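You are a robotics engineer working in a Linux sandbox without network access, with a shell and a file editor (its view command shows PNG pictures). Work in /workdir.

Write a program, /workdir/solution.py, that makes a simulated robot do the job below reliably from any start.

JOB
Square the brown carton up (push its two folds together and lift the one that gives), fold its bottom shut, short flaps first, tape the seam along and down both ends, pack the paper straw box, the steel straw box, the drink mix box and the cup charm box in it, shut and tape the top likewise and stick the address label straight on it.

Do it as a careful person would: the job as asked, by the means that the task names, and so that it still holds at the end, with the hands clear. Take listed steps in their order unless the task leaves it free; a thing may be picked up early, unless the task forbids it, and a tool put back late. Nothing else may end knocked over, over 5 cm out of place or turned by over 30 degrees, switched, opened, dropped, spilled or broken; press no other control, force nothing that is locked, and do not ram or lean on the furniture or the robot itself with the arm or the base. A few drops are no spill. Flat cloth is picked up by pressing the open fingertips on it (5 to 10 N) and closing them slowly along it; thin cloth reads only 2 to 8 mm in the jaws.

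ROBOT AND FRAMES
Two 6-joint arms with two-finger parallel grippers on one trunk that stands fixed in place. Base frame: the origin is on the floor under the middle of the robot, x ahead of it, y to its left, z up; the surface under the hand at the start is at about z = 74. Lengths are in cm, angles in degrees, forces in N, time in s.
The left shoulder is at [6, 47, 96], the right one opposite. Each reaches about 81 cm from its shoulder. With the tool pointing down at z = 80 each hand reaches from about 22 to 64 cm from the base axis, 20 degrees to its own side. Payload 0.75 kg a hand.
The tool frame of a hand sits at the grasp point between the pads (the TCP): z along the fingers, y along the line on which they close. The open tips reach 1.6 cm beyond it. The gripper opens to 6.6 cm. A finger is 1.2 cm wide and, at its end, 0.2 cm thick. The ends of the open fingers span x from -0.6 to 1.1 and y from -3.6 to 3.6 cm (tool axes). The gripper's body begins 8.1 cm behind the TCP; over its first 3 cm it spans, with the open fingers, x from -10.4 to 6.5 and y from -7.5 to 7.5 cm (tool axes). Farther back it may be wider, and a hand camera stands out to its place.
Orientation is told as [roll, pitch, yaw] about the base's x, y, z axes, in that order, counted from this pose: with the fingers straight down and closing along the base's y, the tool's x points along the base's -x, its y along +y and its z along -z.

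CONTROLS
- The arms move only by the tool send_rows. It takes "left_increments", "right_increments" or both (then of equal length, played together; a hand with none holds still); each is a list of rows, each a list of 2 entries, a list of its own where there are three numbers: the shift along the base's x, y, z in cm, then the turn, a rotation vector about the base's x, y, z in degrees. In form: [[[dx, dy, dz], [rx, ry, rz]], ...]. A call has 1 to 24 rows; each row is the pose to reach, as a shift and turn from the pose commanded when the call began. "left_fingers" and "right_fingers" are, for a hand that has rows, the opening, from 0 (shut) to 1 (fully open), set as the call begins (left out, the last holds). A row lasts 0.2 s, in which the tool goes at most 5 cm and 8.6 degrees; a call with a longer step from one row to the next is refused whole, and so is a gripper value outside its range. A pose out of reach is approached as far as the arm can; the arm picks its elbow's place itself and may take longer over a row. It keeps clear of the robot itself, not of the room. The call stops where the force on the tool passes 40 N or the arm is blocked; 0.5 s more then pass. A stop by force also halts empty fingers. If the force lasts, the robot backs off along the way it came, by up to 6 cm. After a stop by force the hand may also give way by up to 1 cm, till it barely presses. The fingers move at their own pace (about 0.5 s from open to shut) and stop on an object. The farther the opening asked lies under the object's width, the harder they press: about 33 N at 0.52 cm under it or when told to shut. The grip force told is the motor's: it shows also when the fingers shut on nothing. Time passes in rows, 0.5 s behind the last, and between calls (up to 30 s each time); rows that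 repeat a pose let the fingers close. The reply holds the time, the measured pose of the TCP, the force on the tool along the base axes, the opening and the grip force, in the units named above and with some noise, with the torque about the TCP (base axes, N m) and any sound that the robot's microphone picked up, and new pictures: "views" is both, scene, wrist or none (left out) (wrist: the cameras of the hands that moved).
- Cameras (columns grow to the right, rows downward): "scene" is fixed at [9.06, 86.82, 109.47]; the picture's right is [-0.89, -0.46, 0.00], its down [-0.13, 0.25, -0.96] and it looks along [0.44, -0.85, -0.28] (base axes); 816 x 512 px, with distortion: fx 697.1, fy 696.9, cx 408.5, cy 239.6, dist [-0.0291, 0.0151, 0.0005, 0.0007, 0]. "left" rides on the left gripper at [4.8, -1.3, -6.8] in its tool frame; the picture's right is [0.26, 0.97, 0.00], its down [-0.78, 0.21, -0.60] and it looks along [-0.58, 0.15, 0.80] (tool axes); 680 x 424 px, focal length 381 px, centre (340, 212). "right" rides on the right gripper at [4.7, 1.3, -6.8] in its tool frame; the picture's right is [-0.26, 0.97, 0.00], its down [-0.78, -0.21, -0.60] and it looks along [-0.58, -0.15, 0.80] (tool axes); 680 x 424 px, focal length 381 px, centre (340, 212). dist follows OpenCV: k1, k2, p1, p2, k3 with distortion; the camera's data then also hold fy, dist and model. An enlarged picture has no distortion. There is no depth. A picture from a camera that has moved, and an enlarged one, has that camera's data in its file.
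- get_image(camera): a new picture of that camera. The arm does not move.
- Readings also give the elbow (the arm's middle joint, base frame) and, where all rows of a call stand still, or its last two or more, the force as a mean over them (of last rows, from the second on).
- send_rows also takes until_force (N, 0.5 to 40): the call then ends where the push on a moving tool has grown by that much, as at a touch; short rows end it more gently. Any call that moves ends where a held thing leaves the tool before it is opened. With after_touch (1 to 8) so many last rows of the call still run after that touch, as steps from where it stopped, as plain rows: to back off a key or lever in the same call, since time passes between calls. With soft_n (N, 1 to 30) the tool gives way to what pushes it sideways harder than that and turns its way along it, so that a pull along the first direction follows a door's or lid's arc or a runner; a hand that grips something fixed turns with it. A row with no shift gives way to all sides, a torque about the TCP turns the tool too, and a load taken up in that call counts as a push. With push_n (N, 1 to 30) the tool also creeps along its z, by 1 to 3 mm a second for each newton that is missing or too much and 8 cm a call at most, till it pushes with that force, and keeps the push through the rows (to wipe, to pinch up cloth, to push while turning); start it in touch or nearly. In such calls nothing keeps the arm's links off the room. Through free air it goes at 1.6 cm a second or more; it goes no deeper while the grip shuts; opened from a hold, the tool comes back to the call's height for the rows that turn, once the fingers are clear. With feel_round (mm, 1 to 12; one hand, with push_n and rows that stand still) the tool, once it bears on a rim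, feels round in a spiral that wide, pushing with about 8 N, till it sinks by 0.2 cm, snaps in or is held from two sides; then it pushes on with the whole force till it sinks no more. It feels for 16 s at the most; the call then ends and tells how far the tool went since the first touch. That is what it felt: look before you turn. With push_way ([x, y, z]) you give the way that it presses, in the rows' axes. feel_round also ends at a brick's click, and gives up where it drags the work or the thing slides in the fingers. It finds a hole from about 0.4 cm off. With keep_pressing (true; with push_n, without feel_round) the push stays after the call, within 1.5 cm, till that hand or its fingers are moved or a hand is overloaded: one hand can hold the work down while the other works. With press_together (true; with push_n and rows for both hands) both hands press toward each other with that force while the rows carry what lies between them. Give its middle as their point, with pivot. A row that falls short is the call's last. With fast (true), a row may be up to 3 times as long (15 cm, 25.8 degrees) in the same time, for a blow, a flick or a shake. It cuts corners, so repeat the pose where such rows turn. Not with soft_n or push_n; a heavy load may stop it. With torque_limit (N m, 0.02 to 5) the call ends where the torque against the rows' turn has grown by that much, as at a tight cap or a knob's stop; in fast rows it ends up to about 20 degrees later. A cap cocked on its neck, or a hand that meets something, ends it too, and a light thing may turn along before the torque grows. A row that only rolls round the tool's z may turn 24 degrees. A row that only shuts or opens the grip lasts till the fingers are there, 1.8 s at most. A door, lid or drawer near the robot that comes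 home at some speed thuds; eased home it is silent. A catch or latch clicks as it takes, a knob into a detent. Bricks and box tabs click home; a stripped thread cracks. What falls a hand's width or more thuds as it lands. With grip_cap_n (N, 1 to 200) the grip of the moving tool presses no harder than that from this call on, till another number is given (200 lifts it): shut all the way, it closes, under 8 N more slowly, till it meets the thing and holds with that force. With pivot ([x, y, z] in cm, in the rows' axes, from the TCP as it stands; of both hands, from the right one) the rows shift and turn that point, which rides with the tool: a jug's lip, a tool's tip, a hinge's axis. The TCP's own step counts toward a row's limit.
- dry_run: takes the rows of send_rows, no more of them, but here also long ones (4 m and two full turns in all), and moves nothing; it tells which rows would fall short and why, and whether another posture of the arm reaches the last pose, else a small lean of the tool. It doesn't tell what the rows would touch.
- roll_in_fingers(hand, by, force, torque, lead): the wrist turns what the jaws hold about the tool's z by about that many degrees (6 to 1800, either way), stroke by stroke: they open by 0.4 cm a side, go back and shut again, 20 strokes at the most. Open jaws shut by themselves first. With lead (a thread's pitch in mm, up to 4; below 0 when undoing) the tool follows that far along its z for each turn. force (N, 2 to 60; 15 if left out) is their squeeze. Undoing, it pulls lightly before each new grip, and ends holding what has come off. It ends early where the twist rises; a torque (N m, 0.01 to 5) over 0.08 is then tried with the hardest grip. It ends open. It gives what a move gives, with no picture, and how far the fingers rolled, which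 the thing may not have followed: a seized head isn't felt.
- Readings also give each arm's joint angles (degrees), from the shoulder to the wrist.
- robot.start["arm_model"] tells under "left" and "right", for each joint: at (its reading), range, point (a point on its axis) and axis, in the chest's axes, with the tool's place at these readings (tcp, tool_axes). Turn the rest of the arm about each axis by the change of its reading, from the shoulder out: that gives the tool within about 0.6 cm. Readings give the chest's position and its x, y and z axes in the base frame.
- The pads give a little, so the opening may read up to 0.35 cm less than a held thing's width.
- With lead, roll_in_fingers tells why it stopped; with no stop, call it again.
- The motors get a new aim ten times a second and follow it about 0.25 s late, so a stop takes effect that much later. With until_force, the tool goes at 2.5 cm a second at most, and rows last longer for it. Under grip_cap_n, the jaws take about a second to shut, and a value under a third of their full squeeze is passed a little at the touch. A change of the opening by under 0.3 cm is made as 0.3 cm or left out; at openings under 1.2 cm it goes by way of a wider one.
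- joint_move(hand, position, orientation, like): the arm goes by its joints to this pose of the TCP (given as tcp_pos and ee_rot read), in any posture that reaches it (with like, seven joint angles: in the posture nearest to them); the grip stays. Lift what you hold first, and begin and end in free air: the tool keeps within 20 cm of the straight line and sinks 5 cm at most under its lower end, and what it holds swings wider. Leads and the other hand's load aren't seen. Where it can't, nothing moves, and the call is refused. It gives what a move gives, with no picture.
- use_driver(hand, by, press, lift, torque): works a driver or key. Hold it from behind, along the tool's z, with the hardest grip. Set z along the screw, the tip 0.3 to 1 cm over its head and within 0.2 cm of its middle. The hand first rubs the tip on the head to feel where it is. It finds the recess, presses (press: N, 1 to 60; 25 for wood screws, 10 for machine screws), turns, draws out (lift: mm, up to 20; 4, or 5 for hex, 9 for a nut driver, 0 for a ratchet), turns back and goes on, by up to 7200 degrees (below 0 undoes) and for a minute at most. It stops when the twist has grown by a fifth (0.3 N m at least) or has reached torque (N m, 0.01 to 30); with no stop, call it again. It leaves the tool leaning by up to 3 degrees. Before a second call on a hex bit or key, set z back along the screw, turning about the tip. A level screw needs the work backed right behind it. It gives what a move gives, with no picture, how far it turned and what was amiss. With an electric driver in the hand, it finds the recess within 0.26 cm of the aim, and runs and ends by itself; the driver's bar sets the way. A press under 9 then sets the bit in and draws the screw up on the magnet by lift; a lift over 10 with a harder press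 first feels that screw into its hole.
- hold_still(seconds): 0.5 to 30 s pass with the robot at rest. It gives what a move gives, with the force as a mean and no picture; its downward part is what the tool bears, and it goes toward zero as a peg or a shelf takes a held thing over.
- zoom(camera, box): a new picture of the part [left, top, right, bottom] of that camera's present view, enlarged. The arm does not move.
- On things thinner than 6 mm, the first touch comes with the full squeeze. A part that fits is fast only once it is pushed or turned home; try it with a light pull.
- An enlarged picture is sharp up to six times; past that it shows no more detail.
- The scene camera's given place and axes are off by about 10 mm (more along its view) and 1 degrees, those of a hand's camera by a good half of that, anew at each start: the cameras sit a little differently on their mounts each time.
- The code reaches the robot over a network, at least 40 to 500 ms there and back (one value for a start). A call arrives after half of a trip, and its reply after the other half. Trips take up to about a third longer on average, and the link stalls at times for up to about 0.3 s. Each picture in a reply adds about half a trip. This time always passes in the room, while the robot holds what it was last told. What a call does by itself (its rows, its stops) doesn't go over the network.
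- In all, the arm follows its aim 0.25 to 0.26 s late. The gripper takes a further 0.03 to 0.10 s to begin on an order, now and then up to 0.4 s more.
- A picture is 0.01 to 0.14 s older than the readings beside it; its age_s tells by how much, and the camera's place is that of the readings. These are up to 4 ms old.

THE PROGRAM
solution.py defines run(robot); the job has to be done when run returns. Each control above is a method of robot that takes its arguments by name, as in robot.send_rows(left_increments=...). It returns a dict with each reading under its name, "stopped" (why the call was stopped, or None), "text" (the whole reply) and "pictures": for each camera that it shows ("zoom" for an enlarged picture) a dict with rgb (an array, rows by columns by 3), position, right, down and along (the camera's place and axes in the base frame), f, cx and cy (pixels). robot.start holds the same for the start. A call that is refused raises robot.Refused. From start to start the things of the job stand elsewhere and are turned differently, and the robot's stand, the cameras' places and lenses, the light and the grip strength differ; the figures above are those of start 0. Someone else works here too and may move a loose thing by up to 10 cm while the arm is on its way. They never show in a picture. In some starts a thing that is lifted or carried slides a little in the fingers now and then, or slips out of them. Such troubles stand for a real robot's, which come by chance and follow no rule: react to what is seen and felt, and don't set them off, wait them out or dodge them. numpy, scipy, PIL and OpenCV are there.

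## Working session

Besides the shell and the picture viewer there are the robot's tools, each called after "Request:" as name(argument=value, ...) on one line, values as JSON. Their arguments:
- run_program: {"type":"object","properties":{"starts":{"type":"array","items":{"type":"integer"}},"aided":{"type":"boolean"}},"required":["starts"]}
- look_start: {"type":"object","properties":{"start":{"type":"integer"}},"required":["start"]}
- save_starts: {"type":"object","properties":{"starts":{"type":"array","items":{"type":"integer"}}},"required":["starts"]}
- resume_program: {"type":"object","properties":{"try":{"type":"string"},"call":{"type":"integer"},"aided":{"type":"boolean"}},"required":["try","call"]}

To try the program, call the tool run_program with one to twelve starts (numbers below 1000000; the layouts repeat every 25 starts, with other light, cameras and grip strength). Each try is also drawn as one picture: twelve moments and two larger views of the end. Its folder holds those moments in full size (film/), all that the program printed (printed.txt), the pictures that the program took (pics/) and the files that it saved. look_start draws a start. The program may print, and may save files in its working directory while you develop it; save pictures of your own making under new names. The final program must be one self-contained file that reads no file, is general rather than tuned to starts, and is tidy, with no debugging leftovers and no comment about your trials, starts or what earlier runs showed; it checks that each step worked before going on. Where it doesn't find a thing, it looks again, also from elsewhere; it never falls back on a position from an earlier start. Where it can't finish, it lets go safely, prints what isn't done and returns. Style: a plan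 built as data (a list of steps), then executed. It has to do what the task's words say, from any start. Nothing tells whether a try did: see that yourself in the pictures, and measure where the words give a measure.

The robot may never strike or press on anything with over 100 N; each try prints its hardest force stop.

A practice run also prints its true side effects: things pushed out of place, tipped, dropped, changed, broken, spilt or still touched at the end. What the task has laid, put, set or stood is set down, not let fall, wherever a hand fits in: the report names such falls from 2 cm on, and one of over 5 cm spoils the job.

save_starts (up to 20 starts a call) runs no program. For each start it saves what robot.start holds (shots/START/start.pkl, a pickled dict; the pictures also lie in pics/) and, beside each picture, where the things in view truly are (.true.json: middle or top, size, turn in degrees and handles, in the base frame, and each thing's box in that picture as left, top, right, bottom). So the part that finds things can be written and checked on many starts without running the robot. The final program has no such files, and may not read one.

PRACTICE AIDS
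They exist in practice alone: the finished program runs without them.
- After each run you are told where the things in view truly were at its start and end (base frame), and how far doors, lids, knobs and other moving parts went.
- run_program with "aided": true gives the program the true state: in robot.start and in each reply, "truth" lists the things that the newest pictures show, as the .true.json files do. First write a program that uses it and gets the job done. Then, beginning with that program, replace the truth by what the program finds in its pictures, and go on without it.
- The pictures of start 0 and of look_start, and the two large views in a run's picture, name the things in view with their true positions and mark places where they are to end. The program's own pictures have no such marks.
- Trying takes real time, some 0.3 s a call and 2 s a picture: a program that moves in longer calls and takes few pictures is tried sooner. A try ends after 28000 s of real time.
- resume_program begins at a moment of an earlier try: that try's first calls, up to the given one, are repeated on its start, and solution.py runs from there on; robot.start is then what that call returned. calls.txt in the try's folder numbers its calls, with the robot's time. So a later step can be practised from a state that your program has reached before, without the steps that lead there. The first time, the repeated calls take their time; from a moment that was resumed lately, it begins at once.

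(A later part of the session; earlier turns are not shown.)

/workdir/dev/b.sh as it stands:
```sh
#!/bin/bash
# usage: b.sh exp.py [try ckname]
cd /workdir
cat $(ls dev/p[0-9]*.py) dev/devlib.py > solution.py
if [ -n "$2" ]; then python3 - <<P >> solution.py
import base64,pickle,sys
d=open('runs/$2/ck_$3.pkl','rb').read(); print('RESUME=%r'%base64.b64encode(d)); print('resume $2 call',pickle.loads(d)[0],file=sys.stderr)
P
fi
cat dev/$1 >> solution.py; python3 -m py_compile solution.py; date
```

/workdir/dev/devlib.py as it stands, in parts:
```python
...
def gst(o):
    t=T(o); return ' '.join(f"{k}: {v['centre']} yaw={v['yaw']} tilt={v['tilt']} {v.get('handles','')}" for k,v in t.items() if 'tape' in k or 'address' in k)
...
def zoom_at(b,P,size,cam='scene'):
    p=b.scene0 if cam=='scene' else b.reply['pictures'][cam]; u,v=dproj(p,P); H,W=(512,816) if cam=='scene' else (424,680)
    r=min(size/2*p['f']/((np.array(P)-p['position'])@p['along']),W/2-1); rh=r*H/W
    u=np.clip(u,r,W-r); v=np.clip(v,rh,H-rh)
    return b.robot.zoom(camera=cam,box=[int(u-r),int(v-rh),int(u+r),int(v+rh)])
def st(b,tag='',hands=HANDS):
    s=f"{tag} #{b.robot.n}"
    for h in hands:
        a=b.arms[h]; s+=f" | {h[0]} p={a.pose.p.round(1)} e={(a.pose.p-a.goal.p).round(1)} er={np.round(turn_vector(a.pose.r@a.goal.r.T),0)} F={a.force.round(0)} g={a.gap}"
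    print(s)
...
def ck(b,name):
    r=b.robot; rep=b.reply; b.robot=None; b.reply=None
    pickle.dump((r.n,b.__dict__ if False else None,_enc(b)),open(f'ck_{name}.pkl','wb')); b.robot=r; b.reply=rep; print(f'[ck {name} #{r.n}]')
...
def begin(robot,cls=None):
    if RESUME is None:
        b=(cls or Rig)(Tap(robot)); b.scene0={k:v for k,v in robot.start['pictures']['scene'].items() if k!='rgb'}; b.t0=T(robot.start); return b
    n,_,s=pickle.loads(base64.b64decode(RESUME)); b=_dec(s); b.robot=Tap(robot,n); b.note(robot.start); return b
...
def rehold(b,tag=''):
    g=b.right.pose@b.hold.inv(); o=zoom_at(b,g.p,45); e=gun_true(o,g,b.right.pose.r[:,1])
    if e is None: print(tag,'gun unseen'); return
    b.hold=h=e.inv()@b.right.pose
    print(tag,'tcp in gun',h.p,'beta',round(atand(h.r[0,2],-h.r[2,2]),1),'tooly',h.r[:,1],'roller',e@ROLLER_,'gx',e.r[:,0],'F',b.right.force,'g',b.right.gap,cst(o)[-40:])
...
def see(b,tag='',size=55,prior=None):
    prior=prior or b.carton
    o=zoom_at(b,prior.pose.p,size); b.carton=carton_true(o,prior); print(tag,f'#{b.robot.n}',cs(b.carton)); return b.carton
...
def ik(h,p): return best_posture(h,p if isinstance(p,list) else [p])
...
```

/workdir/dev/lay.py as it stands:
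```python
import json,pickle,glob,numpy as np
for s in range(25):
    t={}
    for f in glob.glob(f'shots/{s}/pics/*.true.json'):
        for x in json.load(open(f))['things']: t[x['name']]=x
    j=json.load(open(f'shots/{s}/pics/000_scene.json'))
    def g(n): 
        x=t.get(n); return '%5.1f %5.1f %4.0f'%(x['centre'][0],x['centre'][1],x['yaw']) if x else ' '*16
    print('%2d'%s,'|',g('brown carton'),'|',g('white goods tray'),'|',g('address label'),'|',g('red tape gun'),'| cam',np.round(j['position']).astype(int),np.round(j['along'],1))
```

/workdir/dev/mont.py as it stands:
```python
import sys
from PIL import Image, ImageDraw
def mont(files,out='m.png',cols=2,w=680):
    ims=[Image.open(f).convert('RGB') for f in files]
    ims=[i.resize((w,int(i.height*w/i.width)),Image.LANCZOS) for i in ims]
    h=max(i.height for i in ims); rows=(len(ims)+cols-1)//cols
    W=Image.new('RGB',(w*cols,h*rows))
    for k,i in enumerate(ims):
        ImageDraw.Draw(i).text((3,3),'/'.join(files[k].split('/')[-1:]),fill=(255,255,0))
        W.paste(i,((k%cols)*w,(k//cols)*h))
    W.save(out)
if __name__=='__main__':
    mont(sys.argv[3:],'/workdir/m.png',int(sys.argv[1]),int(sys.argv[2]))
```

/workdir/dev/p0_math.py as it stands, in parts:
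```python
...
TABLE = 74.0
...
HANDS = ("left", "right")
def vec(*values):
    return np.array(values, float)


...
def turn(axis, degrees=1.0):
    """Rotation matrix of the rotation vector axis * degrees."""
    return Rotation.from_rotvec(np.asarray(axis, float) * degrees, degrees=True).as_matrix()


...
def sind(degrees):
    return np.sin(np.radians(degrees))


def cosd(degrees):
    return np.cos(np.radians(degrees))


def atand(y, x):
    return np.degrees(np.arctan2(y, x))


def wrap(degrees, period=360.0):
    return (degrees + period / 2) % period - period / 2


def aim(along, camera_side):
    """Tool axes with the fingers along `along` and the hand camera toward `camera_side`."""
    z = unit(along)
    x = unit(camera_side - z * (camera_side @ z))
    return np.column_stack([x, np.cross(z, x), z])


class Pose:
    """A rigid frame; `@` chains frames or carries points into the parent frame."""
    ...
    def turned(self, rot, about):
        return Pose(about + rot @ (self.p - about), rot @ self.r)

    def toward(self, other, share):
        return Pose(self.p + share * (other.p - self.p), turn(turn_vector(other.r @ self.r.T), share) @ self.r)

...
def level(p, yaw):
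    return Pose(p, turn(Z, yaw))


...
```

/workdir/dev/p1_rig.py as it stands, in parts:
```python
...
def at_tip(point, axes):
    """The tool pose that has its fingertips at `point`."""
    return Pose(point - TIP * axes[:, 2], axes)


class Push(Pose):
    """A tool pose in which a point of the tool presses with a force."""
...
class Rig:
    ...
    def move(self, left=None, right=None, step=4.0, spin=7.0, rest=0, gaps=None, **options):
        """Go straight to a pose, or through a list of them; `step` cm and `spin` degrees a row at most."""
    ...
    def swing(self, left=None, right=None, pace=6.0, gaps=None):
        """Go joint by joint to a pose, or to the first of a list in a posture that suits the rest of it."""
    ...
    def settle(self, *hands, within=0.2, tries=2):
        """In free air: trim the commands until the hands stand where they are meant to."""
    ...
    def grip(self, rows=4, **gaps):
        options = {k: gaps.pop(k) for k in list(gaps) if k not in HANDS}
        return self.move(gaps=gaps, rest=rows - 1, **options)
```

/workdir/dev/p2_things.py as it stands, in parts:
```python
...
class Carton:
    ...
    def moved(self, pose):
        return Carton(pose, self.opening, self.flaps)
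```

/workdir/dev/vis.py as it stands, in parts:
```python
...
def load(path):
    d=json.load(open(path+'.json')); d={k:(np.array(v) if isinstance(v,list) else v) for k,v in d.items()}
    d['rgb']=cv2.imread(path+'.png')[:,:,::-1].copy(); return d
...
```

```bash
cd /workdir; for f in e22 e23; do echo "#### $f"; cat dev/$f.py; done; cat dev/k4.py; cat dev/vis.py; python3 dev/lay.py
```

```text
#### e22
def run(robot):
    b=begin(robot); c=b.carton; ex,ey,_=c.pose.r.T
    take_gun(b,-7.7); assert b.hold.r[2,2]>-.1
    def G(x,z,lam,y=0): return gun_at(c.pose@vec(x,y,-z),-ex,lam)@b.hold
    W=10.86+1.25; TOP=4.98+1.25
    def holder(z,ln=33,y=6.5): return at_tip(c.pose@vec(y,0,-4.98-z),lean(-ex,ln))
    g=gun_at(vec(38,-32,92),unit(vec(-.4,-1,0)),15)@b.hold; print(ik('right',g))
    b.move(right=[b.right.goal+vec(-4,0,6),g],spin=5,rest=1); rehold(b,'show')
    b.swing(left=[holder(8),holder(0)],gaps=dict(left=6.6)); b.settle('left')
    b.move(left=[holder(.3),Push(holder(.3),-12*Z)],step=1.5,rest=1); st(b,'held',['left']); c=see(b,'held',45); ex,ey,_=c.pose.r.T
    look=c.pose@vec(-3,0,-6)
    b.move(right=[G(-15,TOP+6,35),G(-1,TOP+3,25)],spin=5,rest=1); b.settle('right'); rehold(b,'near')
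    b.move(right=G(0,TOP+1.5,25),rest=1); b.settle('right'); gsee(b,'near',look)
    R=b.hold.inv()@ROLLER_
    b.move(right=[G(0,TOP,25),Push(G(0,TOP-.5,25),-8*Z,R)],step=.5,rest=1); gsee(b,'press',look)
    b.move(right=Push(G(-8,TOP-.5,25),-8*Z,R),step=.5,rest=1); gsee(b,'rolled',look)
    b.move(right=[G(-8,TOP+1.5,25),G(-13,TOP+10,40),G(-25,TOP+8,50)],step=1.5,rest=1)
    b.move(left=[holder(.3),holder(5)],step=1.5,rest=1); c=see(b,'off',45)
    push=lambda y,up=0: at_tip(vec(38.5,y,84+up),lean(-Y,42))
    y0=c.pose.p[1]+10.86
    b.move(left=[push(y0+4,12),push(y0+2)],rest=2); b.settle('left')
    b.move(left=push(-18+10.86),step=1,rest=2); c=see(b,'pushed',45); ex,ey,_=c.pose.r.T
    b.move(left=[push(-18+14),push(-18+14,14)],rest=2,gaps=dict(left=0))
    d=-ex*sind(25)+ey*cosd(25)
    holder=lambda z: at_tip(c.pose@vec(5,-5.5,-4.98-z),lean(d,47)@turn(Z,30))
    b.swing(left=[holder(5),holder(0)]); b.settle('left')
    b.move(left=[holder(.7),Push(holder(.7),-16*Z)],step=1,rest=1); st(b,'held',['left'])
    b.move(right=[G(-5,TOP+4,40),G(W+1,TOP+1.5,20),G(W+2,1,12)],step=2,spin=4,rest=1); b.settle('right'); rehold(b,'near')
    b.move(right=G(W+1,1,10),rest=1); b.settle('right'); gsee(b,'near',c.pose@vec(8,0,-5),30)
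    ck(b,'wall')
    g=G(W,1,10)
    for phi in (0,3,6,9,12):
        p=Push(g.turned(turn(g.r[:,1]*0+(g@b.hold.inv()).r[:,2],-phi),g.p),-ex*phi/3,R); print(ik('right',p),c.pose.inv()@(p@R))
        b.move(right=p,step=.5,spin=1.5,rest=1); gsee(b,phi,c.pose@vec(8,0,-5),30)
#### e23
def run(robot):
    b=begin(robot); c=b.carton; ex,ey,_=c.pose.r.T
    top=c.pose@vec(0,0,-4.98)
    def at(x,z,psi,lam,F,off=0):
        n=ex*cosd(psi)+Z*sind(psi)
        return rolling(b,gun_at(top+x*ex+z*Z+(1.25+off)*n,-ex,lam),-F*n)
    def go(*w):
        g=at(*w); b.move(right=g,step=.6,spin=2,rest=1)
        o=zoom_at(b,c.pose@vec(w[0],0,-8),40); t=gun_true(o,b.right.pose@b.hold.inv(),b.right.pose.r[:,1]); r=c.pose.inv()@(t@ROLLER_)
        print(w,'m%.0f'%ik('right',g)[1],'true',r.round(1),'lam %.0f'%atand(t.r[2,1],-t.r[2,0]),'tilt %.1f'%(57*t.r[2,2]),'steer %.1f'%(57*t.r[:,2]@ex),'tq',b.right.torque[0],carton_true(o,c).pose.p.round(1))
    E=10.86
    b.move(left=Push(b.left.goal,-23*Z),rest=1)
    go(E,-4.3,0,10,0,1); rehold(b); go(E,-4.3,0,10,0,.5)
    for w in [(E,-4.3,0,9,6),(E,-2.3,0,10,6),(E,-.7,0,12,6),(E,0,45,15,5),(10,0,90,18,7),(7,0,90,22,7),(4,0,90,25,7),(4,0,90,25,0,.5)]: go(*w)
    rehold(b)
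    for w in [(4,0,90,25,0,.5),(4,0,90,25,7),(0,0,90,30,7),(-3,0,90,35,7),(-3,0,90,35,0,.5)]: go(*w)
    rehold(b)
    for w in [(-3,0,90,35,0,.5),(-3,0,90,35,7),(-7,0,90,40,7),(-10,0,90,40,7),(-10,0,90,40,0,1),(-E,0,135,55,0,1.5),(-E,-1.8,180,62,0,1)]: go(*w)
    for w in [(-E,-1.5,180,62,6),(-E,-3.5,180,62,6),(-E,-5.5,180,62,6),(-E,-5.5,180,62,0,1)]: go(*w)
    ck(b,'down')
    for k in range(3,12,2):
        b.move(right=at(-E,-5.5+k*.7,180,50,0,1+k*.7),step=1,rest=1); print(k)
        if 'snap' in b.reply['text']: break
    b.move(right=at(-E,8,180,40,0,10),step=2)
    b.move(left=[b.left.goal+0*Z,b.left.goal+vec(-3,12,8)],step=2,rest=1); see(b,'end',35)
    ck(b,'taped')
exec(open('dev/clash.py').read())
H=Pose([-9.5,-1.8,-.5],turn(Y,-105)@aim(-Z,-X))
for cz in (85.9,79):
  c=Carton(Pose([40,-16,cz],np.column_stack([Y,X,-Z]))); ex,ey,_=c.pose.r.T
  for w in WALLS: c.flaps[w,'bottom']=90
  def G(x,z,lam,y=0): return gun_at(c.pose@vec(x,y,-z),-ex,lam)
  W=12.1; TOP=6.23
  path=[(W+2,1,12),(W-3,1,8),(W,TOP,15),(8,TOP,20),(4,TOP,25),(0,TOP,30),(-4,TOP,40)]
  GB=[]
  for a in path:
    g=G(*a); R=g@H; print(a,*ik('right',R),'span %.0f'%span('right',R)); GB+=hand_boxes('right',R,2.2)+gun_boxes(g)
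  pts=np.vstack([b.pts for b in GB]); CB=np.vstack([b.pts for b in carton_boxes(c)])
  res=[]
  for head in (20,35,50,65):
    for ln in (30,40,50):
      for cam in range(0,360,30):
        d=-ex*sind(head)+ey*cosd(head); A=lean(d,ln); A=A@turn(Z,cam)
        L=at_tip(c.pose@vec(4,-5.5,-4.98),A); q,m=ik('left',L)
        if m<12 or abs(q[4])<25: continue
        B=hand_boxes('left',L,0)
        cl=min(b.sdf(pts).min() for b in B if 'tip' not in b.name and b.name!='l.finger'); cf=min(b.sdf(pts).min() for b in B if b.name=='l.finger')
        cc=min((c.pose.inv()@b.pts)[:,2].max()*-1-4.98 if 0 else b.sdf(CB).min() for b in B if 'tip' not in b.name and b.name!='l.finger')
        res.append((cl,cf,cc,head,ln,cam,q,m,span('left',L),L@vec(0,0,-20)))
  res=[r for r in res if r[8]<58.5 and r[2]>1.5]
  for r in sorted(res,key=lambda r:-r[0])[:12]: print('cl %.1f fing %.1f cart %.1f head %d lean %d cam %d'%r[:6],r[6].round(),'m %.0f span %.0f'%r[7:9],r[9])
import json, numpy as np, cv2
def load(path):
    d=json.load(open(path+'.json')); d={k:(np.array(v) if isinstance(v,list) else v) for k,v in d.items()}
    d['rgb']=cv2.imread(path+'.png')[:,:,::-1].copy(); return d
def proj(pic,P):
    d=np.asarray(P,float)-pic['position']; z=d@pic['along']; x=(d@pic['right'])/z; y=(d@pic['down'])/z
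    if 'dist' in pic:
        k1,k2,p1,p2,k3=pic['dist']; r=x*x+y*y; g=1+k1*r+k2*r*r+k3*r**3
        x,y=x*g+2*p1*x*y+p2*(r+2*x*x), y*g+p1*(r+2*y*y)+2*p2*x*y
    return np.stack([pic['cx']+pic['f']*x, pic['cy']+pic.get('fy',pic['f'])*y],-1)
def ortho(pic,z,x0,x1,y0,y1,s=20):
    X,Y=np.meshgrid(np.arange(x1,x0,-1/s),np.arange(y1,y0,-1/s),indexing='ij')
    uv=proj(pic,np.stack([X,Y,X*0+z],-1)).astype(np.float32)
    im=cv2.remap(pic['rgb'],uv[...,0],uv[...,1],cv2.INTER_LINEAR)
    for x in range(int(np.ceil(x0)),int(x1)+1):
        if x%5==0: cv2.line(im,(0,int((x1-x)*s)),(im.shape[1],int((x1-x)*s)),(0,255,0),1); cv2.putText(im,str(x),(0,int((x1-x)*s)),0,.4,(255,255,0))
    for y in range(int(np.ceil(y0)),int(y1)+1):
        if y%5==0: cv2.line(im,(int((y1-y)*s),0),(int((y1-y)*s),im.shape[0]),(0,255,0),1); cv2.putText(im,str(y),(int((y1-y)*s),10),0,.4,(255,255,0))
    return im
def save(n,im): cv2.imwrite(n,im[:,:,::-1])
 0 |  49.2   4.8  -95 |  52.0  37.2  -94 |  59.3 -26.8  -80 |                  | cam [  9  87 109] [ 0.4 -0.9 -0.3]
 1 |  49.0   4.2 -103 |  52.3  37.5  -85 |  59.4 -27.0  -90 |                  | cam [ 21 127 110] [ 0.2 -1.  -0.2]
 2 |  48.1   3.2  -87 |  47.4  37.5  -83 |  58.0 -27.1  -89 |                  | cam [ 12  87 112] [ 0.4 -0.9 -0.3]
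 3 |  50.5  -6.6  -79 |  48.7  29.0  -96 |  59.2 -37.1  -80 |                  | cam [ 11  77 117] [ 0.4 -0.8 -0.4]
 4 |  49.1  -5.0  -72 |  52.2  28.5  -92 |  59.4 -37.0  -90 |                  | cam [  6  76 107] [ 0.5 -0.8 -0.3]
 5 |  46.0   8.9  -86 |  42.9  43.5  -83 |  54.1 -22.1  -83 |  45.7 -38.5    0 | cam [ 21  88 133] [ 0.2 -0.8 -0.6]
 6 |  46.4   9.2  -80 |  44.9  42.7  -97 |  54.4 -22.0  -90 |  44.9 -39.5    5 | cam [ 26  90 129] [ 0.2 -0.8 -0.6]
 7 |  47.3  -5.5  -83 |                  |  58.3 -37.3  -86 |                  | cam [  1  73 119] [ 0.5 -0.7 -0.4]
 8 |  47.1  -1.6  -86 |  48.0  32.2  -98 |  60.1 -32.2  -89 |                  | cam [  1  75 123] [ 0.5 -0.8 -0.4]
 9 |  42.4  -5.9  -82 |  45.2  29.2  -97 |  51.0 -36.4  -93 |                  | cam [-26  49 123] [ 0.8 -0.5 -0.4]
10 |  45.6  -1.7  -81 |  42.8  32.3 -100 |  54.3 -32.5  -88 |                  | cam [  4  80 106] [ 0.4 -0.9 -0.3]
11 |  44.8  -5.3  -83 |  46.0  27.9  -80 |  51.8 -36.9  -84 |                  | cam [  9  75 119] [ 0.4 -0.8 -0.4]
12 |  48.4 -11.0  -85 |                  |  56.3 -41.9  -81 |                  | cam [ 29  77 114] [ 0.2 -0.9 -0.3]
13 |  46.0  -6.5  -75 |  42.4  29.2  -94 |  52.9 -37.4  -88 |                  | cam [ 15  78 118] [ 0.3 -0.9 -0.4]
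14 |  42.7   4.5  -95 |  42.7  38.7 -103 |  54.4 -27.0  -90 |                  | cam [  3  87 117] [ 0.4 -0.8 -0.4]
15 |  47.8  -6.8 -112 |  51.3  27.9  -80 |  58.6 -36.4  -87 |                  | cam [ 29  79 126] [ 0.2 -0.8 -0.5]
16 |  44.0   4.0  -90 |  46.8  38.1  -95 |  52.2 -26.4  -86 |                  | cam [-11 111 133] [ 0.4 -0.8 -0.4]
17 |  43.2  -5.4  -96 |                  |  53.3 -37.6  -87 |                  | cam [  6  77 115] [ 0.4 -0.8 -0.4]
18 |  44.0   4.0  -90 |  42.9  36.7  -88 |  52.9 -26.5  -85 |                  | cam [ -9 118 111] [ 0.5 -0.9 -0.2]
19 |  42.6  -6.1 -105 |                  |  51.7 -36.7  -87 |                  | cam [ 11 -74 126] [ 0.4  0.8 -0.5]
20 |  46.5  -1.9  -72 |  42.4  34.0  -74 |  54.4 -32.0  -90 |                  | cam [-14 109 127] [ 0.4 -0.8 -0.3]
21 |  43.2   0.0  -87 |  47.3  32.7  -77 |  54.6 -31.5  -83 |                  | cam [ 12  86 111] [ 0.3 -0.9 -0.3]
22 |  44.2   4.5  -82 |  44.7  37.9  -89 |  54.4 -27.0  -90 |                  | cam [  2  84 110] [ 0.5 -0.8 -0.3]
23 |  42.1  -1.5  -98 |  46.3  32.0  -89 |  54.1 -31.5  -85 |                  | cam [ 10  80 122] [ 0.3 -0.8 -0.4]
24 |  46.5  -0.9  -87 |  42.1  33.7  -74 |  52.0 -32.2  -93 |                  | cam [  7  83 111] [ 0.4 -0.9 -0.3]
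```

View /workdir/start0/pics/000_scene.png

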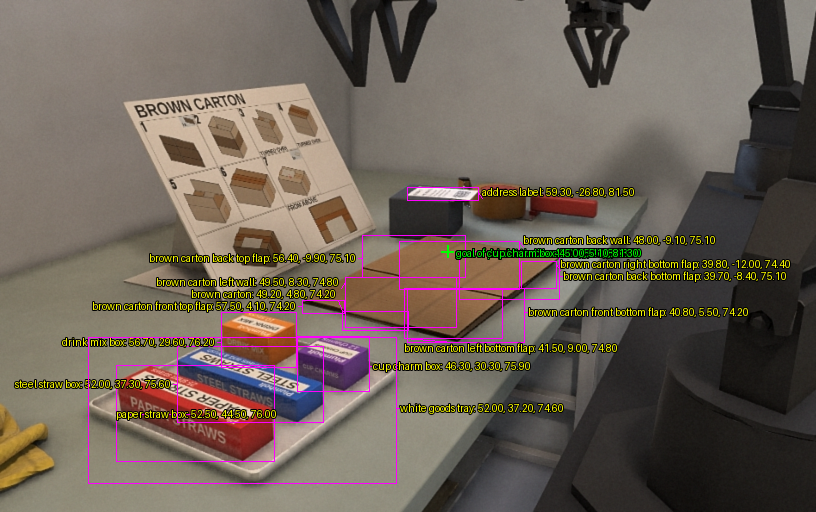

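```bash
cd /workdir; python3 - <<'P'
import json
d=json.load(open('shots/0/pics/000_scene.true.json'))
for t in d['things']: print({k:v for k,v in t.items() if k!='box'})
P
tail -30 runs/050_start0/printed.txt | cut -c1-220; ls runs/050_start0
```

```text
{'name': 'brown carton', 'centre': [49.2, 4.8, 74.2], 'size': [21.0, 9.6, 0.4], 'yaw': -95.0, 'tilt': 0, 'foot_top_z': [74.0, 74.3]}
{'name': 'paper straw box', 'centre': [52.5, 44.5, 76.0], 'size': [16.0, 4.0, 3.2], 'yaw': -4.0, 'tilt': 0, 'foot_top_z': [74.4, 77.6]}
{'name': 'brown carton inside', 'top': [45.0, 5.1, 81.3], 'size': [19.8, 12.8], 'yaw': -95.0}
{'name': 'steel straw box', 'centre': [52.0, 37.3, 75.6], 'size': [16.0, 4.0, 2.4], 'yaw': -4.0, 'tilt': 0, 'foot_top_z': [74.4, 76.8]}
{'name': 'drink mix box', 'centre': [56.7, 29.6, 76.2], 'size': [7.0, 4.5, 3.6], 'yaw': -4.0, 'tilt': 0, 'foot_top_z': [74.4, 78.0]}
{'name': 'cup charm box', 'centre': [46.3, 30.3, 75.9], 'size': [6.0, 4.5, 3.0], 'yaw': -4.0, 'tilt': 0, 'foot_top_z': [74.4, 77.4]}
{'name': 'address label', 'centre': [59.3, -26.8, 81.5], 'size': [7.6, 11.4, 0.0], 'yaw': -80.0, 'tilt': 0, 'foot_top_z': [81.4, 81.6]}
{'name': 'brown carton back bottom flap', 'centre': [39.7, -8.4, 75.1], 'handles': [[36.7, -11.6, 75.1]], 'moves': 'turns', 'axis': [-0.08, -1.0, 0.0], 'pivot': [43.2, -8.7, 75.1], 'now': 0.0, 'shut_open': [90.0, 0.0]}
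{'name': 'brown carton right bottom flap', 'centre': [39.8, -12.0, 74.4], 'handles': [[37.2, -9.5, 74.3]], 'moves': 'turns', 'axis': [0.08, 1.0, -0.03], 'pivot': [43.3, -12.3, 74.4], 'now': -0.0, 'shut_open': [90.0, 0.0]}
{'name': 'brown carton front bottom flap', 'centre': [40.8, 5.5, 74.2], 'handles': [[38.4, 9.1, 74.2]], 'moves': 'turns', 'axis': [0.08, 1.0, 0.0], 'pivot': [44.4, 5.2, 74.2], 'now': 0.0, 'shut_open': [90.0, 0.0]}
{'name': 'brown carton left bottom flap', 'centre': [41.5, 9.0, 74.8], 'handles': [[38.6, 7.0, 74.9]], 'moves': 'turns', 'axis': [-0.08, -1.0, 0.03], 'pivot': [45.1, 8.7, 74.8], 'now': 0.0, 'shut_open': [90.0, 0.0]}
{'name': 'white goods tray', 'centre': [52.0, 37.2, 74.6], 'size': [22.0, 22.0, 1.2], 'yaw': -94.0, 'tilt': 0, 'foot_top_z': [74.0, 75.2]}
{'name': 'brown carton back wall', 'centre': [48.0, -9.1, 75.1], 'moves': 'turns', 'axis': [-1.0, 0.08, 0.0], 'pivot': [47.1, -19.6, 74.9], 'now': 178.0, 'shut_open': [90.0, 0.0]}
{'name': 'brown carton left wall', 'centre': [49.5, 8.3, 74.8], 'moves': 'turns', 'axis': [-1.0, 0.08, 0.0], 'pivot': [48.9, 1.3, 74.9], 'now': 2.0, 'shut_open': [90.0, 0.0]}
{'name': 'brown carton back top flap', 'centre': [56.4, -9.9, 75.1], 'handles': [[59.1, -10.1, 75.1]], 'moves': 'turns', 'axis': [0.08, 1.0, 0.0], 'pivot': [52.8, -9.6, 75.1], 'now': 0.0, 'shut_open': [90.0, 0.0]}
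{'name': 'brown carton front top flap', 'centre': [57.5, 4.1, 74.2], 'handles': [[60.3, 3.9, 74.2]], 'moves': 'turns', 'axis': [-0.08, -1.0, 0.0], 'pivot': [54.0, 4.4, 74.2], 'now': 0.0, 'shut_open': [90.0, 0.0]}
(4, 0, 90, 25, 7) m25 true [ 4.1 -0.  -6.2] lam 25 tilt 0.2 steer 0.1 tq 0.07 [ 39.8 -18.3  85.9]
   >> #170 heard: rip
(0, 0, 90, 30, 7) m25 true [ 0.1 -0.1 -6.2] lam 30 tilt 0.1 steer -0.1 tq 0.18 [ 39.8 -18.3  85.9]
   >> #172 heard: rip, rip
(-3, 0, 90, 35, 7) m25 true [-2.8  0.2 -6.2] lam 35 tilt 1.0 steer 0.5 tq 0.18 [ 39.8 -18.3  85.9]
(-3, 0, 90, 35, 0, 0.5) m25 true [-2.4  0.5 -7.3] lam 36 tilt 1.1 steer -0.3 tq -0.5 [ 39.8 -18.3  85.9]
 tcp in gun [-7.85 -2.22 -1.48] beta 101.8 tooly [ 0.04  1.   -0.03] roller [ 40.37 -20.63  93.16] gx [ 0.    0.59 -0.81] F [ 0.9  2.4 -8.6] g 2.17  C=[32.6, -18.2, 85.9] yaw=-88.0 tilt=90
(-3, 0, 90, 35, 0, 0.5) m25 true [-2.5  0.2 -7.2] lam 36 tilt 1.1 steer 0.5 tq -0.45 [ 39.8 -18.3  85.9]
   >> #179 heard: rip
(-3, 0, 90, 35, 7) m25 true [-2.8  0.1 -6.2] lam 36 tilt 0.1 steer -0.3 tq 0.49 [ 39.8 -18.3  85.9]
   >> #181 heard: rip, rip
(-7, 0, 90, 40, 7) m25 true [-6.9  0.1 -6.2] lam 40 tilt 1.0 steer 0.2 tq 0.47 [ 39.8 -18.3  85.9]
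   >> #183 heard: rip
(-10, 0, 90, 40, 7) m25 true [-9.7  0.3 -6.2] lam 41 tilt 1.0 steer 0.2 tq 0.29 [ 39.8 -18.3  85.9]
(-10, 0, 90, 40, 0, 1) m25 true [-9.9  0.4 -7.1] lam 40 tilt 1.0 steer -0.4 tq -0.6 [ 39.8 -18.3  85.9]
(-10.86, 0, 135, 55, 0, 1.5) m25 true [-12.5   1.   -7.3] lam 56 tilt 2.0 steer -1.2 tq -0.67 [ 39.8 -18.3  85.9]
(-10.86, -1.8, 180, 62, 0, 1) m25 true [-13.    1.3  -3.6] lam 63 tilt 2.0 steer -2.1 tq -0.52 [ 39.8 -18.3  85.9]
(-10.86, -1.5, 180, 62, 6) m25 true [-12.3   1.1  -4. ] lam 62 tilt 1.0 steer -2.9 tq -0.75 [ 39.8 -18.2  85.9]
   >> #193 heard: rip
(-10.86, -3.5, 180, 62, 6) m25 true [-12.3   1.3  -2. ] lam 62 tilt 1.1 steer -3.1 tq -0.51 [ 39.8 -18.2  85.9]
(-10.86, -5.5, 180, 62, 6) m25 true [-12.3   1.3   0. ] lam 62 tilt 1.1 steer -3.1 tq -0.54 [ 39.8 -18.2  85.9]
(-10.86, -5.5, 180, 62, 0, 1) m25 true [-14.5   1.4   1.4] lam 58 tilt 1.1 steer -3.0 tq -0.22 [ 39.8 -18.2  85.9]
[ck down #198]
3
5
7
   >> #202 heard: snap
9
end #205 p=[ 39.8 -18.2  85.9] ex=[-0.04  1.   -0.  ] ez=[-0. -0. -1.] open=87 bot(f,l,b,r)=[90, 90, 90, 90] top=[0, 0, 1, -1] err=0.1
[ck taped #205]
calls.txt
ck_down.pkl
ck_taped.pkl
film
film.png
pics
printed.txt
solution.py
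```

```bash
cd /workdir; cat >> dev/devlib.py <<'P'
def put_gun(b):
    G=level([50.9,-44.6,76.9],-2); nose=G@vec(14.5,-5,-2.9)
    def tilted(a): return G.turned(turn(G.r[:,1],a),nose)
    first=tilted(45)@b.hold; last=G@Pose(b.hold.p*vec(1,1,0)-.3*Z,aim(-Z,-X))
    way=[Pose((tilted(a)@b.hold).p*1,first.toward(last,1-a/45).r) for a in (45,35,25,15,7)]+[last]
    b.move(right=[first+6*Z],spin=5,rest=1); b.move(right=first,step=1.5,rest=1); rehold(b,'nose')
    b.right.load=None
    b.move(right=way,step=1.2,spin=4,rest=2); st(b,'laid',['right']); rehold(b,'laid')
    b.grip(right=5); b.move(right=last+14*Z); print(gst(zoom_at(b,G.p,40)))
P
cat > dev/e24.py <<'P'
def run(robot):
    b=begin(robot); c=b.carton
    put_gun(b); ck(b,'gunback')
    P=c.pose; ex=P.r[:,0]
    goal=Pose([40,-6,TABLE+5.1],np.column_stack([Y,-X,Z]))
    def hand(h,Q,roll,d,F=0):
        s=1 if h=='left' else -1
        tilt=np.interp(roll,[0,60,120,180],[15,15,0,-28])
        n=s*Q.r[:,0]; up=Q.r[:,2]*-1
        axes=aim(-n*cosd(tilt)-up*sind(tilt),CAM*up)
        return Push(at_tip(Q@vec(s*(10.86+d),0,0.5),axes),-n*F)
    def path(sense):
        out=[]
        for k in range(13):
            r=15*k; out.append((Pose((P.p*(1-k/12)+goal.p*k/12)*vec(1,1,0)+Z*92,turn(Z,(wrap(90-atand(ex[1],ex[0])))*k/12)@turn(ex,sense*r)@P.r),r))
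        return out
    best=None
    for CAM in (1,-1):
        for sense in (1,-1):
            m=[ik(h,[hand(h,Q,r,0) for Q,r in path(sense)]) for h in HANDS]
            print(CAM,sense,m,[min(abs(ik(h,hand(h,Q,r,0))[0][4]) for Q,r in path(sense)) for h in HANDS])
            if best is None or min(m[0][1],m[1][1])>best[0]: best=(min(m[0][1],m[1][1]),CAM,sense)
    _,CAM,sense=best; W=path(sense)
    both=lambda Q,r,d,F=0:{h:hand(h,Q,r,d,F) for h in HANDS}
    b.swing(**{h:[hand(h,P,0,4)+14*Z]+[hand(h,Q,r,0) for Q,r in W] for h in HANDS},gaps=dict(left=6.6,right=6.6))
    b.move(**both(P,0,2),rest=1); b.settle(*HANDS)
    b.move(**both(P,0,0),step=1); b.move(**both(P,0,0,10),rest=2); st(b,'held'); see(b,'held')
    b.move(**both(W[0][0],0,0,10),step=1.5,rest=1); st(b,'up'); see(b,'up',prior=c.moved(W[0][0]))
    for part in (W[1:7],W[7:]):
        b.move(**{h:[hand(h,Q,r,0,10) for Q,r in part] for h in HANDS},spin=6,rest=1); st(b,'rolled'); see(b,'rolled',prior=c.moved(part[-1][0]))
    b.move(**both(goal-.3*Z,180,0,10),step=1.2,rest=1); st(b,'down'); see(b,'down',prior=c.moved(goal))
    b.move(**both(goal,180,0),rest=1); b.move(**both(goal,180,4),step=1.5); b.move(**both(goal+16*Z,180,6)); see(b,'free')
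    ck(b,'over')
P
dev/b.sh e24.py 050_start0 taped
```

```text
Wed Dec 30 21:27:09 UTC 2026resume 050_start0 call 205
```

Request:
resume_program(try="050_start0", call=205, aided=true)

```text
start 0: the program ran to its end; ended at 376 s after 28 calls; force stops 3, the hardest at 52 N; side effects: none; picture: runs/051_start0/film.png
truly, at the start (base frame, cm): brown carton middle [49.2, 4.8, 74.2], turned -95.0 degrees; paper straw box middle [52.5, 44.5, 76.0], turned -4.0 degrees; brown carton inside top [45.0, 5.1, 81.3], turned -95.0 degrees; steel straw box middle [52.0, 37.3, 75.6], turned -4.0 degrees; drink mix box middle [56.7, 29.6, 76.2], turned -4.0 degrees; cup charm box middle [46.3, 30.3, 75.9], turned -4.0 degrees; address label middle [59.3, -26.8, 81.5], turned -80.0 degrees; brown carton back bottom flap middle [39.7, -8.4, 75.1], turned to 0.0 degrees (shut 90.0, open 0.0); brown carton right bottom flap middle [39.8, -12.0, 74.4], turned to -0.0 degrees (shut 90.0, open 0.0); brown carton front bottom flap middle [40.8, 5.5, 74.2], turned to 0.0 degrees (shut 90.0, open 0.0); brown carton left bottom flap middle [41.5, 9.0, 74.8], turned to 0.0 degrees (shut 90.0, open 0.0); white goods tray middle [52.0, 37.2, 74.6], turned -94.0 degrees; brown carton back wall middle [48.0, -9.1, 75.1], turned to 178.0 degrees (shut 90.0, open 0.0); brown carton left wall middle [49.5, 8.3, 74.8], turned to 2.0 degrees (shut 90.0, open 0.0); brown carton back top flap middle [56.4, -9.9, 75.1], turned to 0.0 degrees (shut 90.0, open 0.0); brown carton front top flap middle [57.5, 4.1, 74.2], turned to 0.0 degrees (shut 90.0, open 0.0)
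truly, at the end (base frame, cm): brown carton middle [38.9, -13.2, 88.5], turned -93.0 degrees; paper straw box middle [52.5, 44.5, 76.0], turned -4.0 degrees; steel straw box middle [52.0, 37.3, 75.6], turned -4.0 degrees; drink mix box middle [56.7, 29.6, 76.2], turned -4.0 degrees; cup charm box middle [46.3, 30.3, 75.9], turned -4.0 degrees; address label middle [59.3, -26.8, 81.5], turned -80.0 degrees; brown carton right wall middle [38.4, -24.2, 81.3], turned to 87.3 degrees (shut 90.0, open 0.0); brown carton front bottom flap middle [44.5, -13.5, 85.0], turned to 77.5 degrees (shut 90.0, open 0.0); brown carton front top flap middle [30.6, -12.8, 88.5], turned to 0.7 degrees (shut 90.0, open 0.0); brown carton right top flap middle [30.5, -23.9, 81.4], turned to -1.2 degrees (shut 90.0, open 0.0); brown carton back bottom flap middle [44.8, -14.1, 77.6], turned to 72.9 degrees (shut 90.0, open 0.0); brown carton left wall middle [39.4, -2.8, 81.3], turned to 87.3 degrees (shut 90.0, open 0.0); brown carton left bottom flap middle [43.7, -6.6, 81.5], turned to 89.3 degrees (shut 90.0, open 0.0); brown carton back wall middle [38.9, -13.8, 74.2], turned to 92.7 degrees (shut 90.0, open 0.0); brown carton left top flap middle [31.4, -2.5, 81.3], turned to 0.0 degrees (shut 90.0, open 0.0); brown carton back top flap middle [30.5, -13.5, 74.3], turned to 1.2 degrees (shut 90.0, open 0.0)
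truly, parts that move: brown carton back bottom flap turns from 90 (shut) to 0 (open) degrees: 0 at the start, -1.5 to 90.3 on the way, 72.9 at the end; brown carton right bottom flap turns from 90 (shut) to 0 (open) degrees: -0 at the start, -0 to 131.8 on the way, 89.2 at the end; brown carton front bottom flap turns from 90 (shut) to 0 (open) degrees: 0 at the start, -1.5 to 90.4 on the way, 77.5 at the end; brown carton left bottom flap turns from 90 (shut) to 0 (open) degrees: 0 at the start, 0 to 133.3 on the way, 89.3 at the end; brown carton back wall turns from 90 (shut) to 0 (open) degrees: 178 at the start, 45 to 178 on the way, 92.7 at the end; brown carton left wall turns from 90 (shut) to 0 (open) degrees: 2 at the start, 2 to 135 on the way, 87.3 at the end; brown carton back top flap turns from 90 (shut) to 0 (open) degrees: 0 at the start, -1.6 to 6.5 on the way, 1.2 at the end; brown carton front top flap turns from 90 (shut) to 0 (open) degrees: 0 at the start, -0.6 to 3.4 on the way, 0.7 at the end
64(58.564090053263726)]
-1 -1 [(array([ 45.85,  38.44,  90.18, -69.07, -43.7 ,  49.08]), 25.0), (array([  -4.72,   23.25,  120.25, -104.52,  -82.02,   36.61]), np.float64(17.961777466095896))] [np.float64(42.262456373106374), np.float64(58.56409005326381)]
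held #220 | l p=[39.3 -5.9 86.2] e=[ 0.  -0.1  0.4] er=[-0. -0. -0.] F=[-5. 12.  4.] g=6.57 | r p=[ 40.1 -30.6  89.6] e=[-0.2 -0.   3.8] er=[ 1.  0. -0.] F=[ 5. -5. -4.] g=6.55
held #221 p=[ 39.9 -18.6  85.9] ex=[-0.05  1.   -0.  ] ez=[ 0. -0. -1.] open=87 bot(f,l,b,r)=[79, 89, 73, 89] top=[0, 0, 1, -1] err=0.1
up #222 | l p=[39.2 -6.  91.8] e=[-0.2 -0.1 -0.1] er=[ 0. -0. -1.] F=[ 6. -3. -9.] g=6.55 | r p=[ 39.9 -30.5  95.8] e=[-0.4  0.2  3.9] er=[ 1.  1. -0.] F=[-0. -3. -6.] g=6.55
up #223 p=[ 37.9 -19.   90.7] ex=[ 0.04  1.   -0.08] ez=[-0.53 -0.05 -0.85] open=87 bot(f,l,b,r)=[78, 89, 73, 89] top=[1, 0, 1, -1] err=0.1
rolled #224 | l p=[39.4 -0.3 92.4] e=[-0.6 -0.7  0.4] er=[-0. -0. -1.] F=[-6.  4.  5.] g=6.55 | r p=[ 40.  -24.1  95.8] e=[-0.4  0.5  3.8] er=[1. 1. 7.] F=[-7. -0.  4.] g=6.57
rolled #225 p=[ 38.9 -13.5  81.3] ex=[ 0.05  1.   -0.  ] ez=[-1.    0.05 -0.  ] open=87 bot(f,l,b,r)=[78, 89, 73, 89] top=[1, 0, 1, -1] err=0.2
rolled #226 | l p=[39.6  5.7 93.8] e=[-0.4 -0.6  0.6] er=[-1. -0. -1.] F=[10. -6. -4.] g=6.55 | r p=[ 39.7 -17.6  97.5] e=[-0.3  0.7  4.2] er=[-5.  2.  7.] F=[ 9.  3. -1.] g=6.57
rolled #227 p=[ 38.9 -13.5  81.3] ex=[ 0.05  1.   -0.  ] ez=[-1.    0.05 -0.  ] open=87 bot(f,l,b,r)=[78, 89, 73, 89] top=[1, 0, 1, -1] err=0.1
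   >> #228 stopped in row 13 (right hand): the force on the tool passed its limit at 40 N (the readings are from after the stop); the commanded pose is now the measured one
down #228 | l p=[39.6  5.6 80.8] e=[0. 0. 0.] er=[0. 0. 0.] F=[ 4. -3. -6.] g=6.55 | r p=[ 41.5 -16.2  89.5] e=[0. 0. 0.] er=[0. 0. 0.] F=[3. 0. 0.] g=6.57
down #229 p=[ 38.9 -13.5  81.3] ex=[ 0.05  1.   -0.  ] ez=[-1.    0.05 -0.  ] open=87 bot(f,l,b,r)=[78, 89, 73, 89] top=[1, 0, 1, -1] err=0.1
   >> #230 stopped in row 4 (right hand): the force on the tool passed its limit at 52 N (the readings are from after the stop); the commanded pose is now the measured one
   >> #231 stopped in row 5 (right hand): the force on the tool passed its limit at 40 N (the readings are from after the stop); the commanded pose is now the measured one
free #233 p=[ 38.9 -13.5  81.3] ex=[ 0.04  1.   -0.  ] ez=[-1.    0.04  0.  ] open=87 bot(f,l,b,r)=[78, 89, 73, 89] top=[1, 0, 1, -1] err=0.1
[ck over #233]
```

```bash
cd /workdir; head -14 runs/051_start0/printed.txt | cut -c1-260; sed -n 200,225p runs/051_start0/calls.txt | cut -c1-200
```

```text
   >> #206 right hand out of reach, approached as far as the arm can: row 13 (row 13: the arm can't take that pose from this posture; short by 1.8 cm and 5.0 degrees)
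   >> #207 right hand out of reach, approached as far as the arm can: row 1 (row 1: the arm can't take that pose from this posture; short by 0.7 cm and 0.0 degrees)
nose tcp in gun [-9.05 -1.05 -1.66] beta 120.4 tooly [ 0.01  1.   -0.04] roller [ 60.77 -50.89  77.05] gx [ 0.4   0.01 -0.92] F [ 0.4 -0.7  0.5] g 2.16  C=[32.7, -17.5, 85.9] yaw=-88.0 tilt=90
laid #209 | r p=[ 42.1 -46.4  83.2] e=[-0.9  0.1  6.6] er=[ 3.  3. -1.] F=[-9.  2.  0.] g=2.17
laid tcp in gun [-8.07 -1.81 -0.25] beta 12.6 tooly [-0.05  1.   -0.03] roller [ 63.12 -51.43  77.19] gx [ 0.96 -0.08 -0.28] F [-9.1   1.62  0.28] g 2.17  C=[32.7, -17.5, 85.9] yaw=-88.0 tilt=90
address label: [59.3, -26.8, 81.5] yaw=-80.0 tilt=0  red tape gun: [48.0, -46.8, 76.9] yaw=7.0 tilt=0 [[38.9, -49.7, 76.9]]
[ck gunback #213]
1 1 [(array([  45.85,   38.44,   90.18,  -69.07,  -43.7 , -130.92]), 25.0), (array([  -4.72,   23.25,  120.25, -104.52,  -82.02, -143.39]), np.float64(12.247316448831839))] [np.float64(43.698030093393896), np.float64(58.564090053263726)]
1 -1 [(array([ 45.85,  38.44,  90.18, 110.93,  43.7 ,  49.08]), 25.0), (array([ -4.72,  23.25, 120.25,  75.48,  82.02,  36.61]), 25.0)] [np.float64(42.262456373106374), np.float64(58.56409005326381)]
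-1 1 [(array([  45.85,   38.44,   90.18,  110.93,   43.7 , -130.92]), 25.0), (array([  -4.72,   23.25,  120.25,   75.48,   82.02, -143.39]), 25.0)] [np.float64(43.698030093393896), np.float64(58.564090053263726)]
-1 -1 [(array([ 45.85,  38.44,  90.18, -69.07, -43.7 ,  49.08]), 25.0), (array([  -4.72,   23.25,  120.25, -104.52,  -82.02,   36.61]), np.float64(17.961777466095896))] [np.float64(42.262456373106374), np.float64(58.56409005326381)]
held #220 | l p=[39.3 -5.9 86.2] e=[ 0.  -0.1  0.4] er=[-0. -0. -0.] F=[-5. 12.  4.] g=6.57 | r p=[ 40.1 -30.6  89.6] e=[-0.2 -0.   3.8] er=[ 1.  0. -0.] F=[ 5. -5. -4.] g=6.55
held #221 p=[ 39.9 -18.6  85.9] ex=[-0.05  1.   -0.  ] ez=[ 0. -0. -1.] open=87 bot(f,l,b,r)=[79, 89, 73, 89] top=[0, 0, 1, -1] err=0.1
up #222 | l p=[39.2 -6.  91.8] e=[-0.2 -0.1 -0.1] er=[ 0. -0. -1.] F=[ 6. -3. -9.] g=6.55 | r p=[ 39.9 -30.5  95.8] e=[-0.4  0.2  3.9] er=[ 1.  1. -0.] F=[-0. -3. -6.] g=6.55
200 317.1 s send_rows
201 318.4 s send_rows
202 319.6 s send_rows
203 321.3 s send_rows
204 324.8 s send_rows
205 325.0 s zoom
206 328.6 s send_rows
207 329.8 s send_rows
208 329.9 s zoom
209 335.0 s send_rows
210 335.1 s zoom
211 336.8 s send_rows
212 338.2 s send_rows
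213 338.4 s zoom
214 344.2 s send_rows
215 348.5 s send_rows
216 350.2 s send_rows
217 351.4 s send_rows
218 352.4 s send_rows
219 353.5 s send_rows
220 355.0 s send_rows
221 355.2 s zoom
222 357.4 s send_rows
223 357.6 s zoom
224 362.3 s send_rows
225 362.5 s zoom
```

View /workdir/runs/051_start0/film.png

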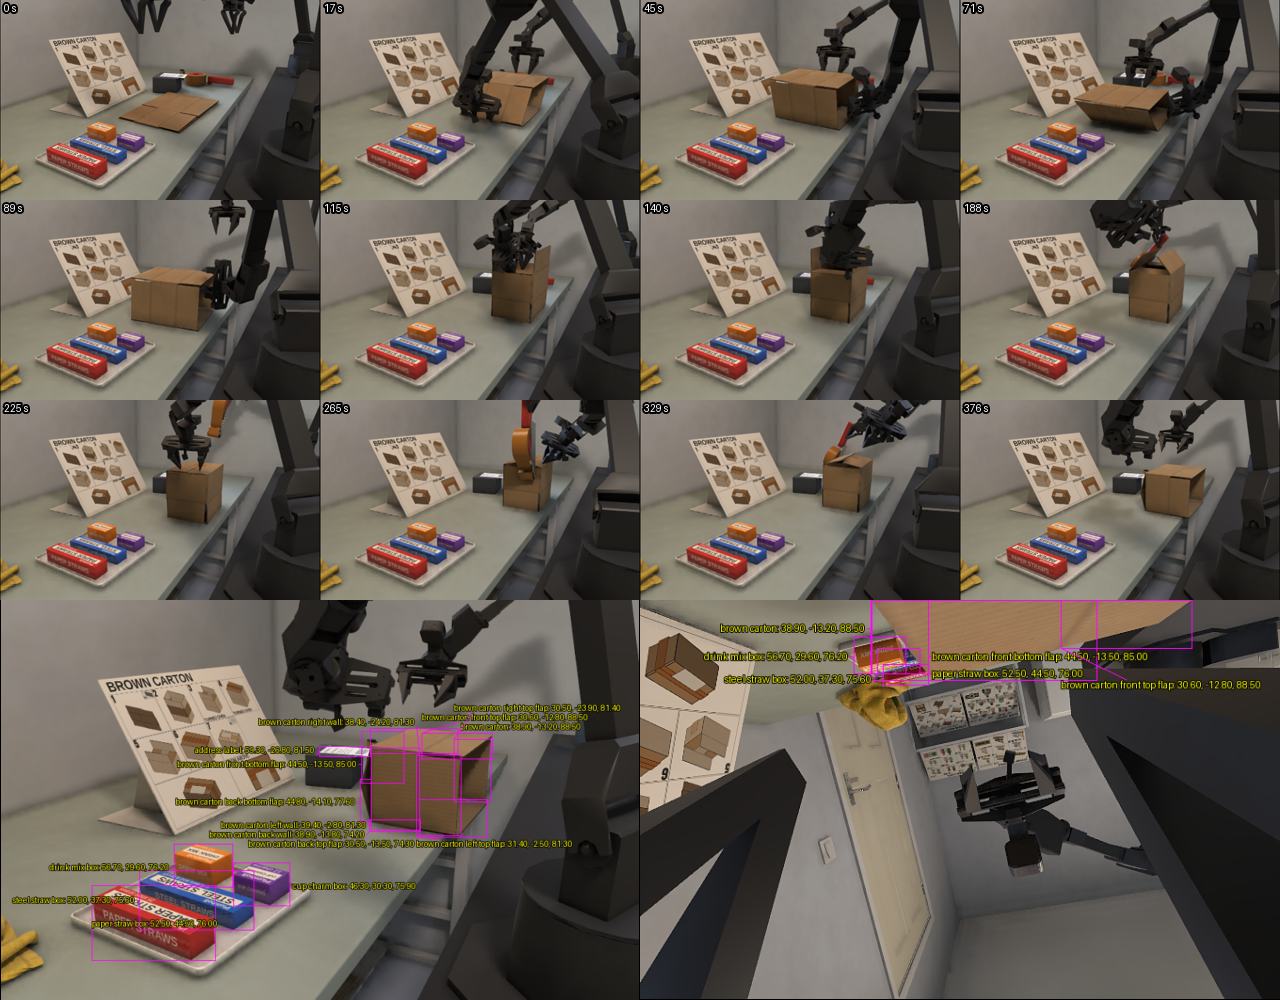

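```bash
cd /workdir; ls runs/051_start0/film runs/051_start0/pics | tail -40; ls runs/050_start0/pics | tail -3; python3 dev/mont.py 3 520 runs/050_start0/pics/$(ls runs/050_start0/pics | grep png | tail -1) $(ls runs/051_start0/pics/*.png | tail -9 | head -4) $(ls runs/051_start0/film/*.png | tail -3 | head -1)
```

```text
runs/051_start0/film:
00_0s.png
01_17s.png
02_45s.png
03_71s.png
04_89s.png
05_115s.png
06_140s.png
07_188s.png
08_225s.png
09_265s.png
10_329s.png
11_376s.png

runs/051_start0/pics:
239_zoom.json
239_zoom.png
243_zoom.json
243_zoom.png
245_zoom.json
245_zoom.png
248_zoom.json
248_zoom.png
257_zoom.json
257_zoom.png
259_zoom.json
259_zoom.png
261_zoom.json
261_zoom.png
264_zoom.json
264_zoom.png
266_zoom.json
266_zoom.png
270_zoom.json
270_zoom.png
234_zoom.png
242_zoom.json
242_zoom.png
```

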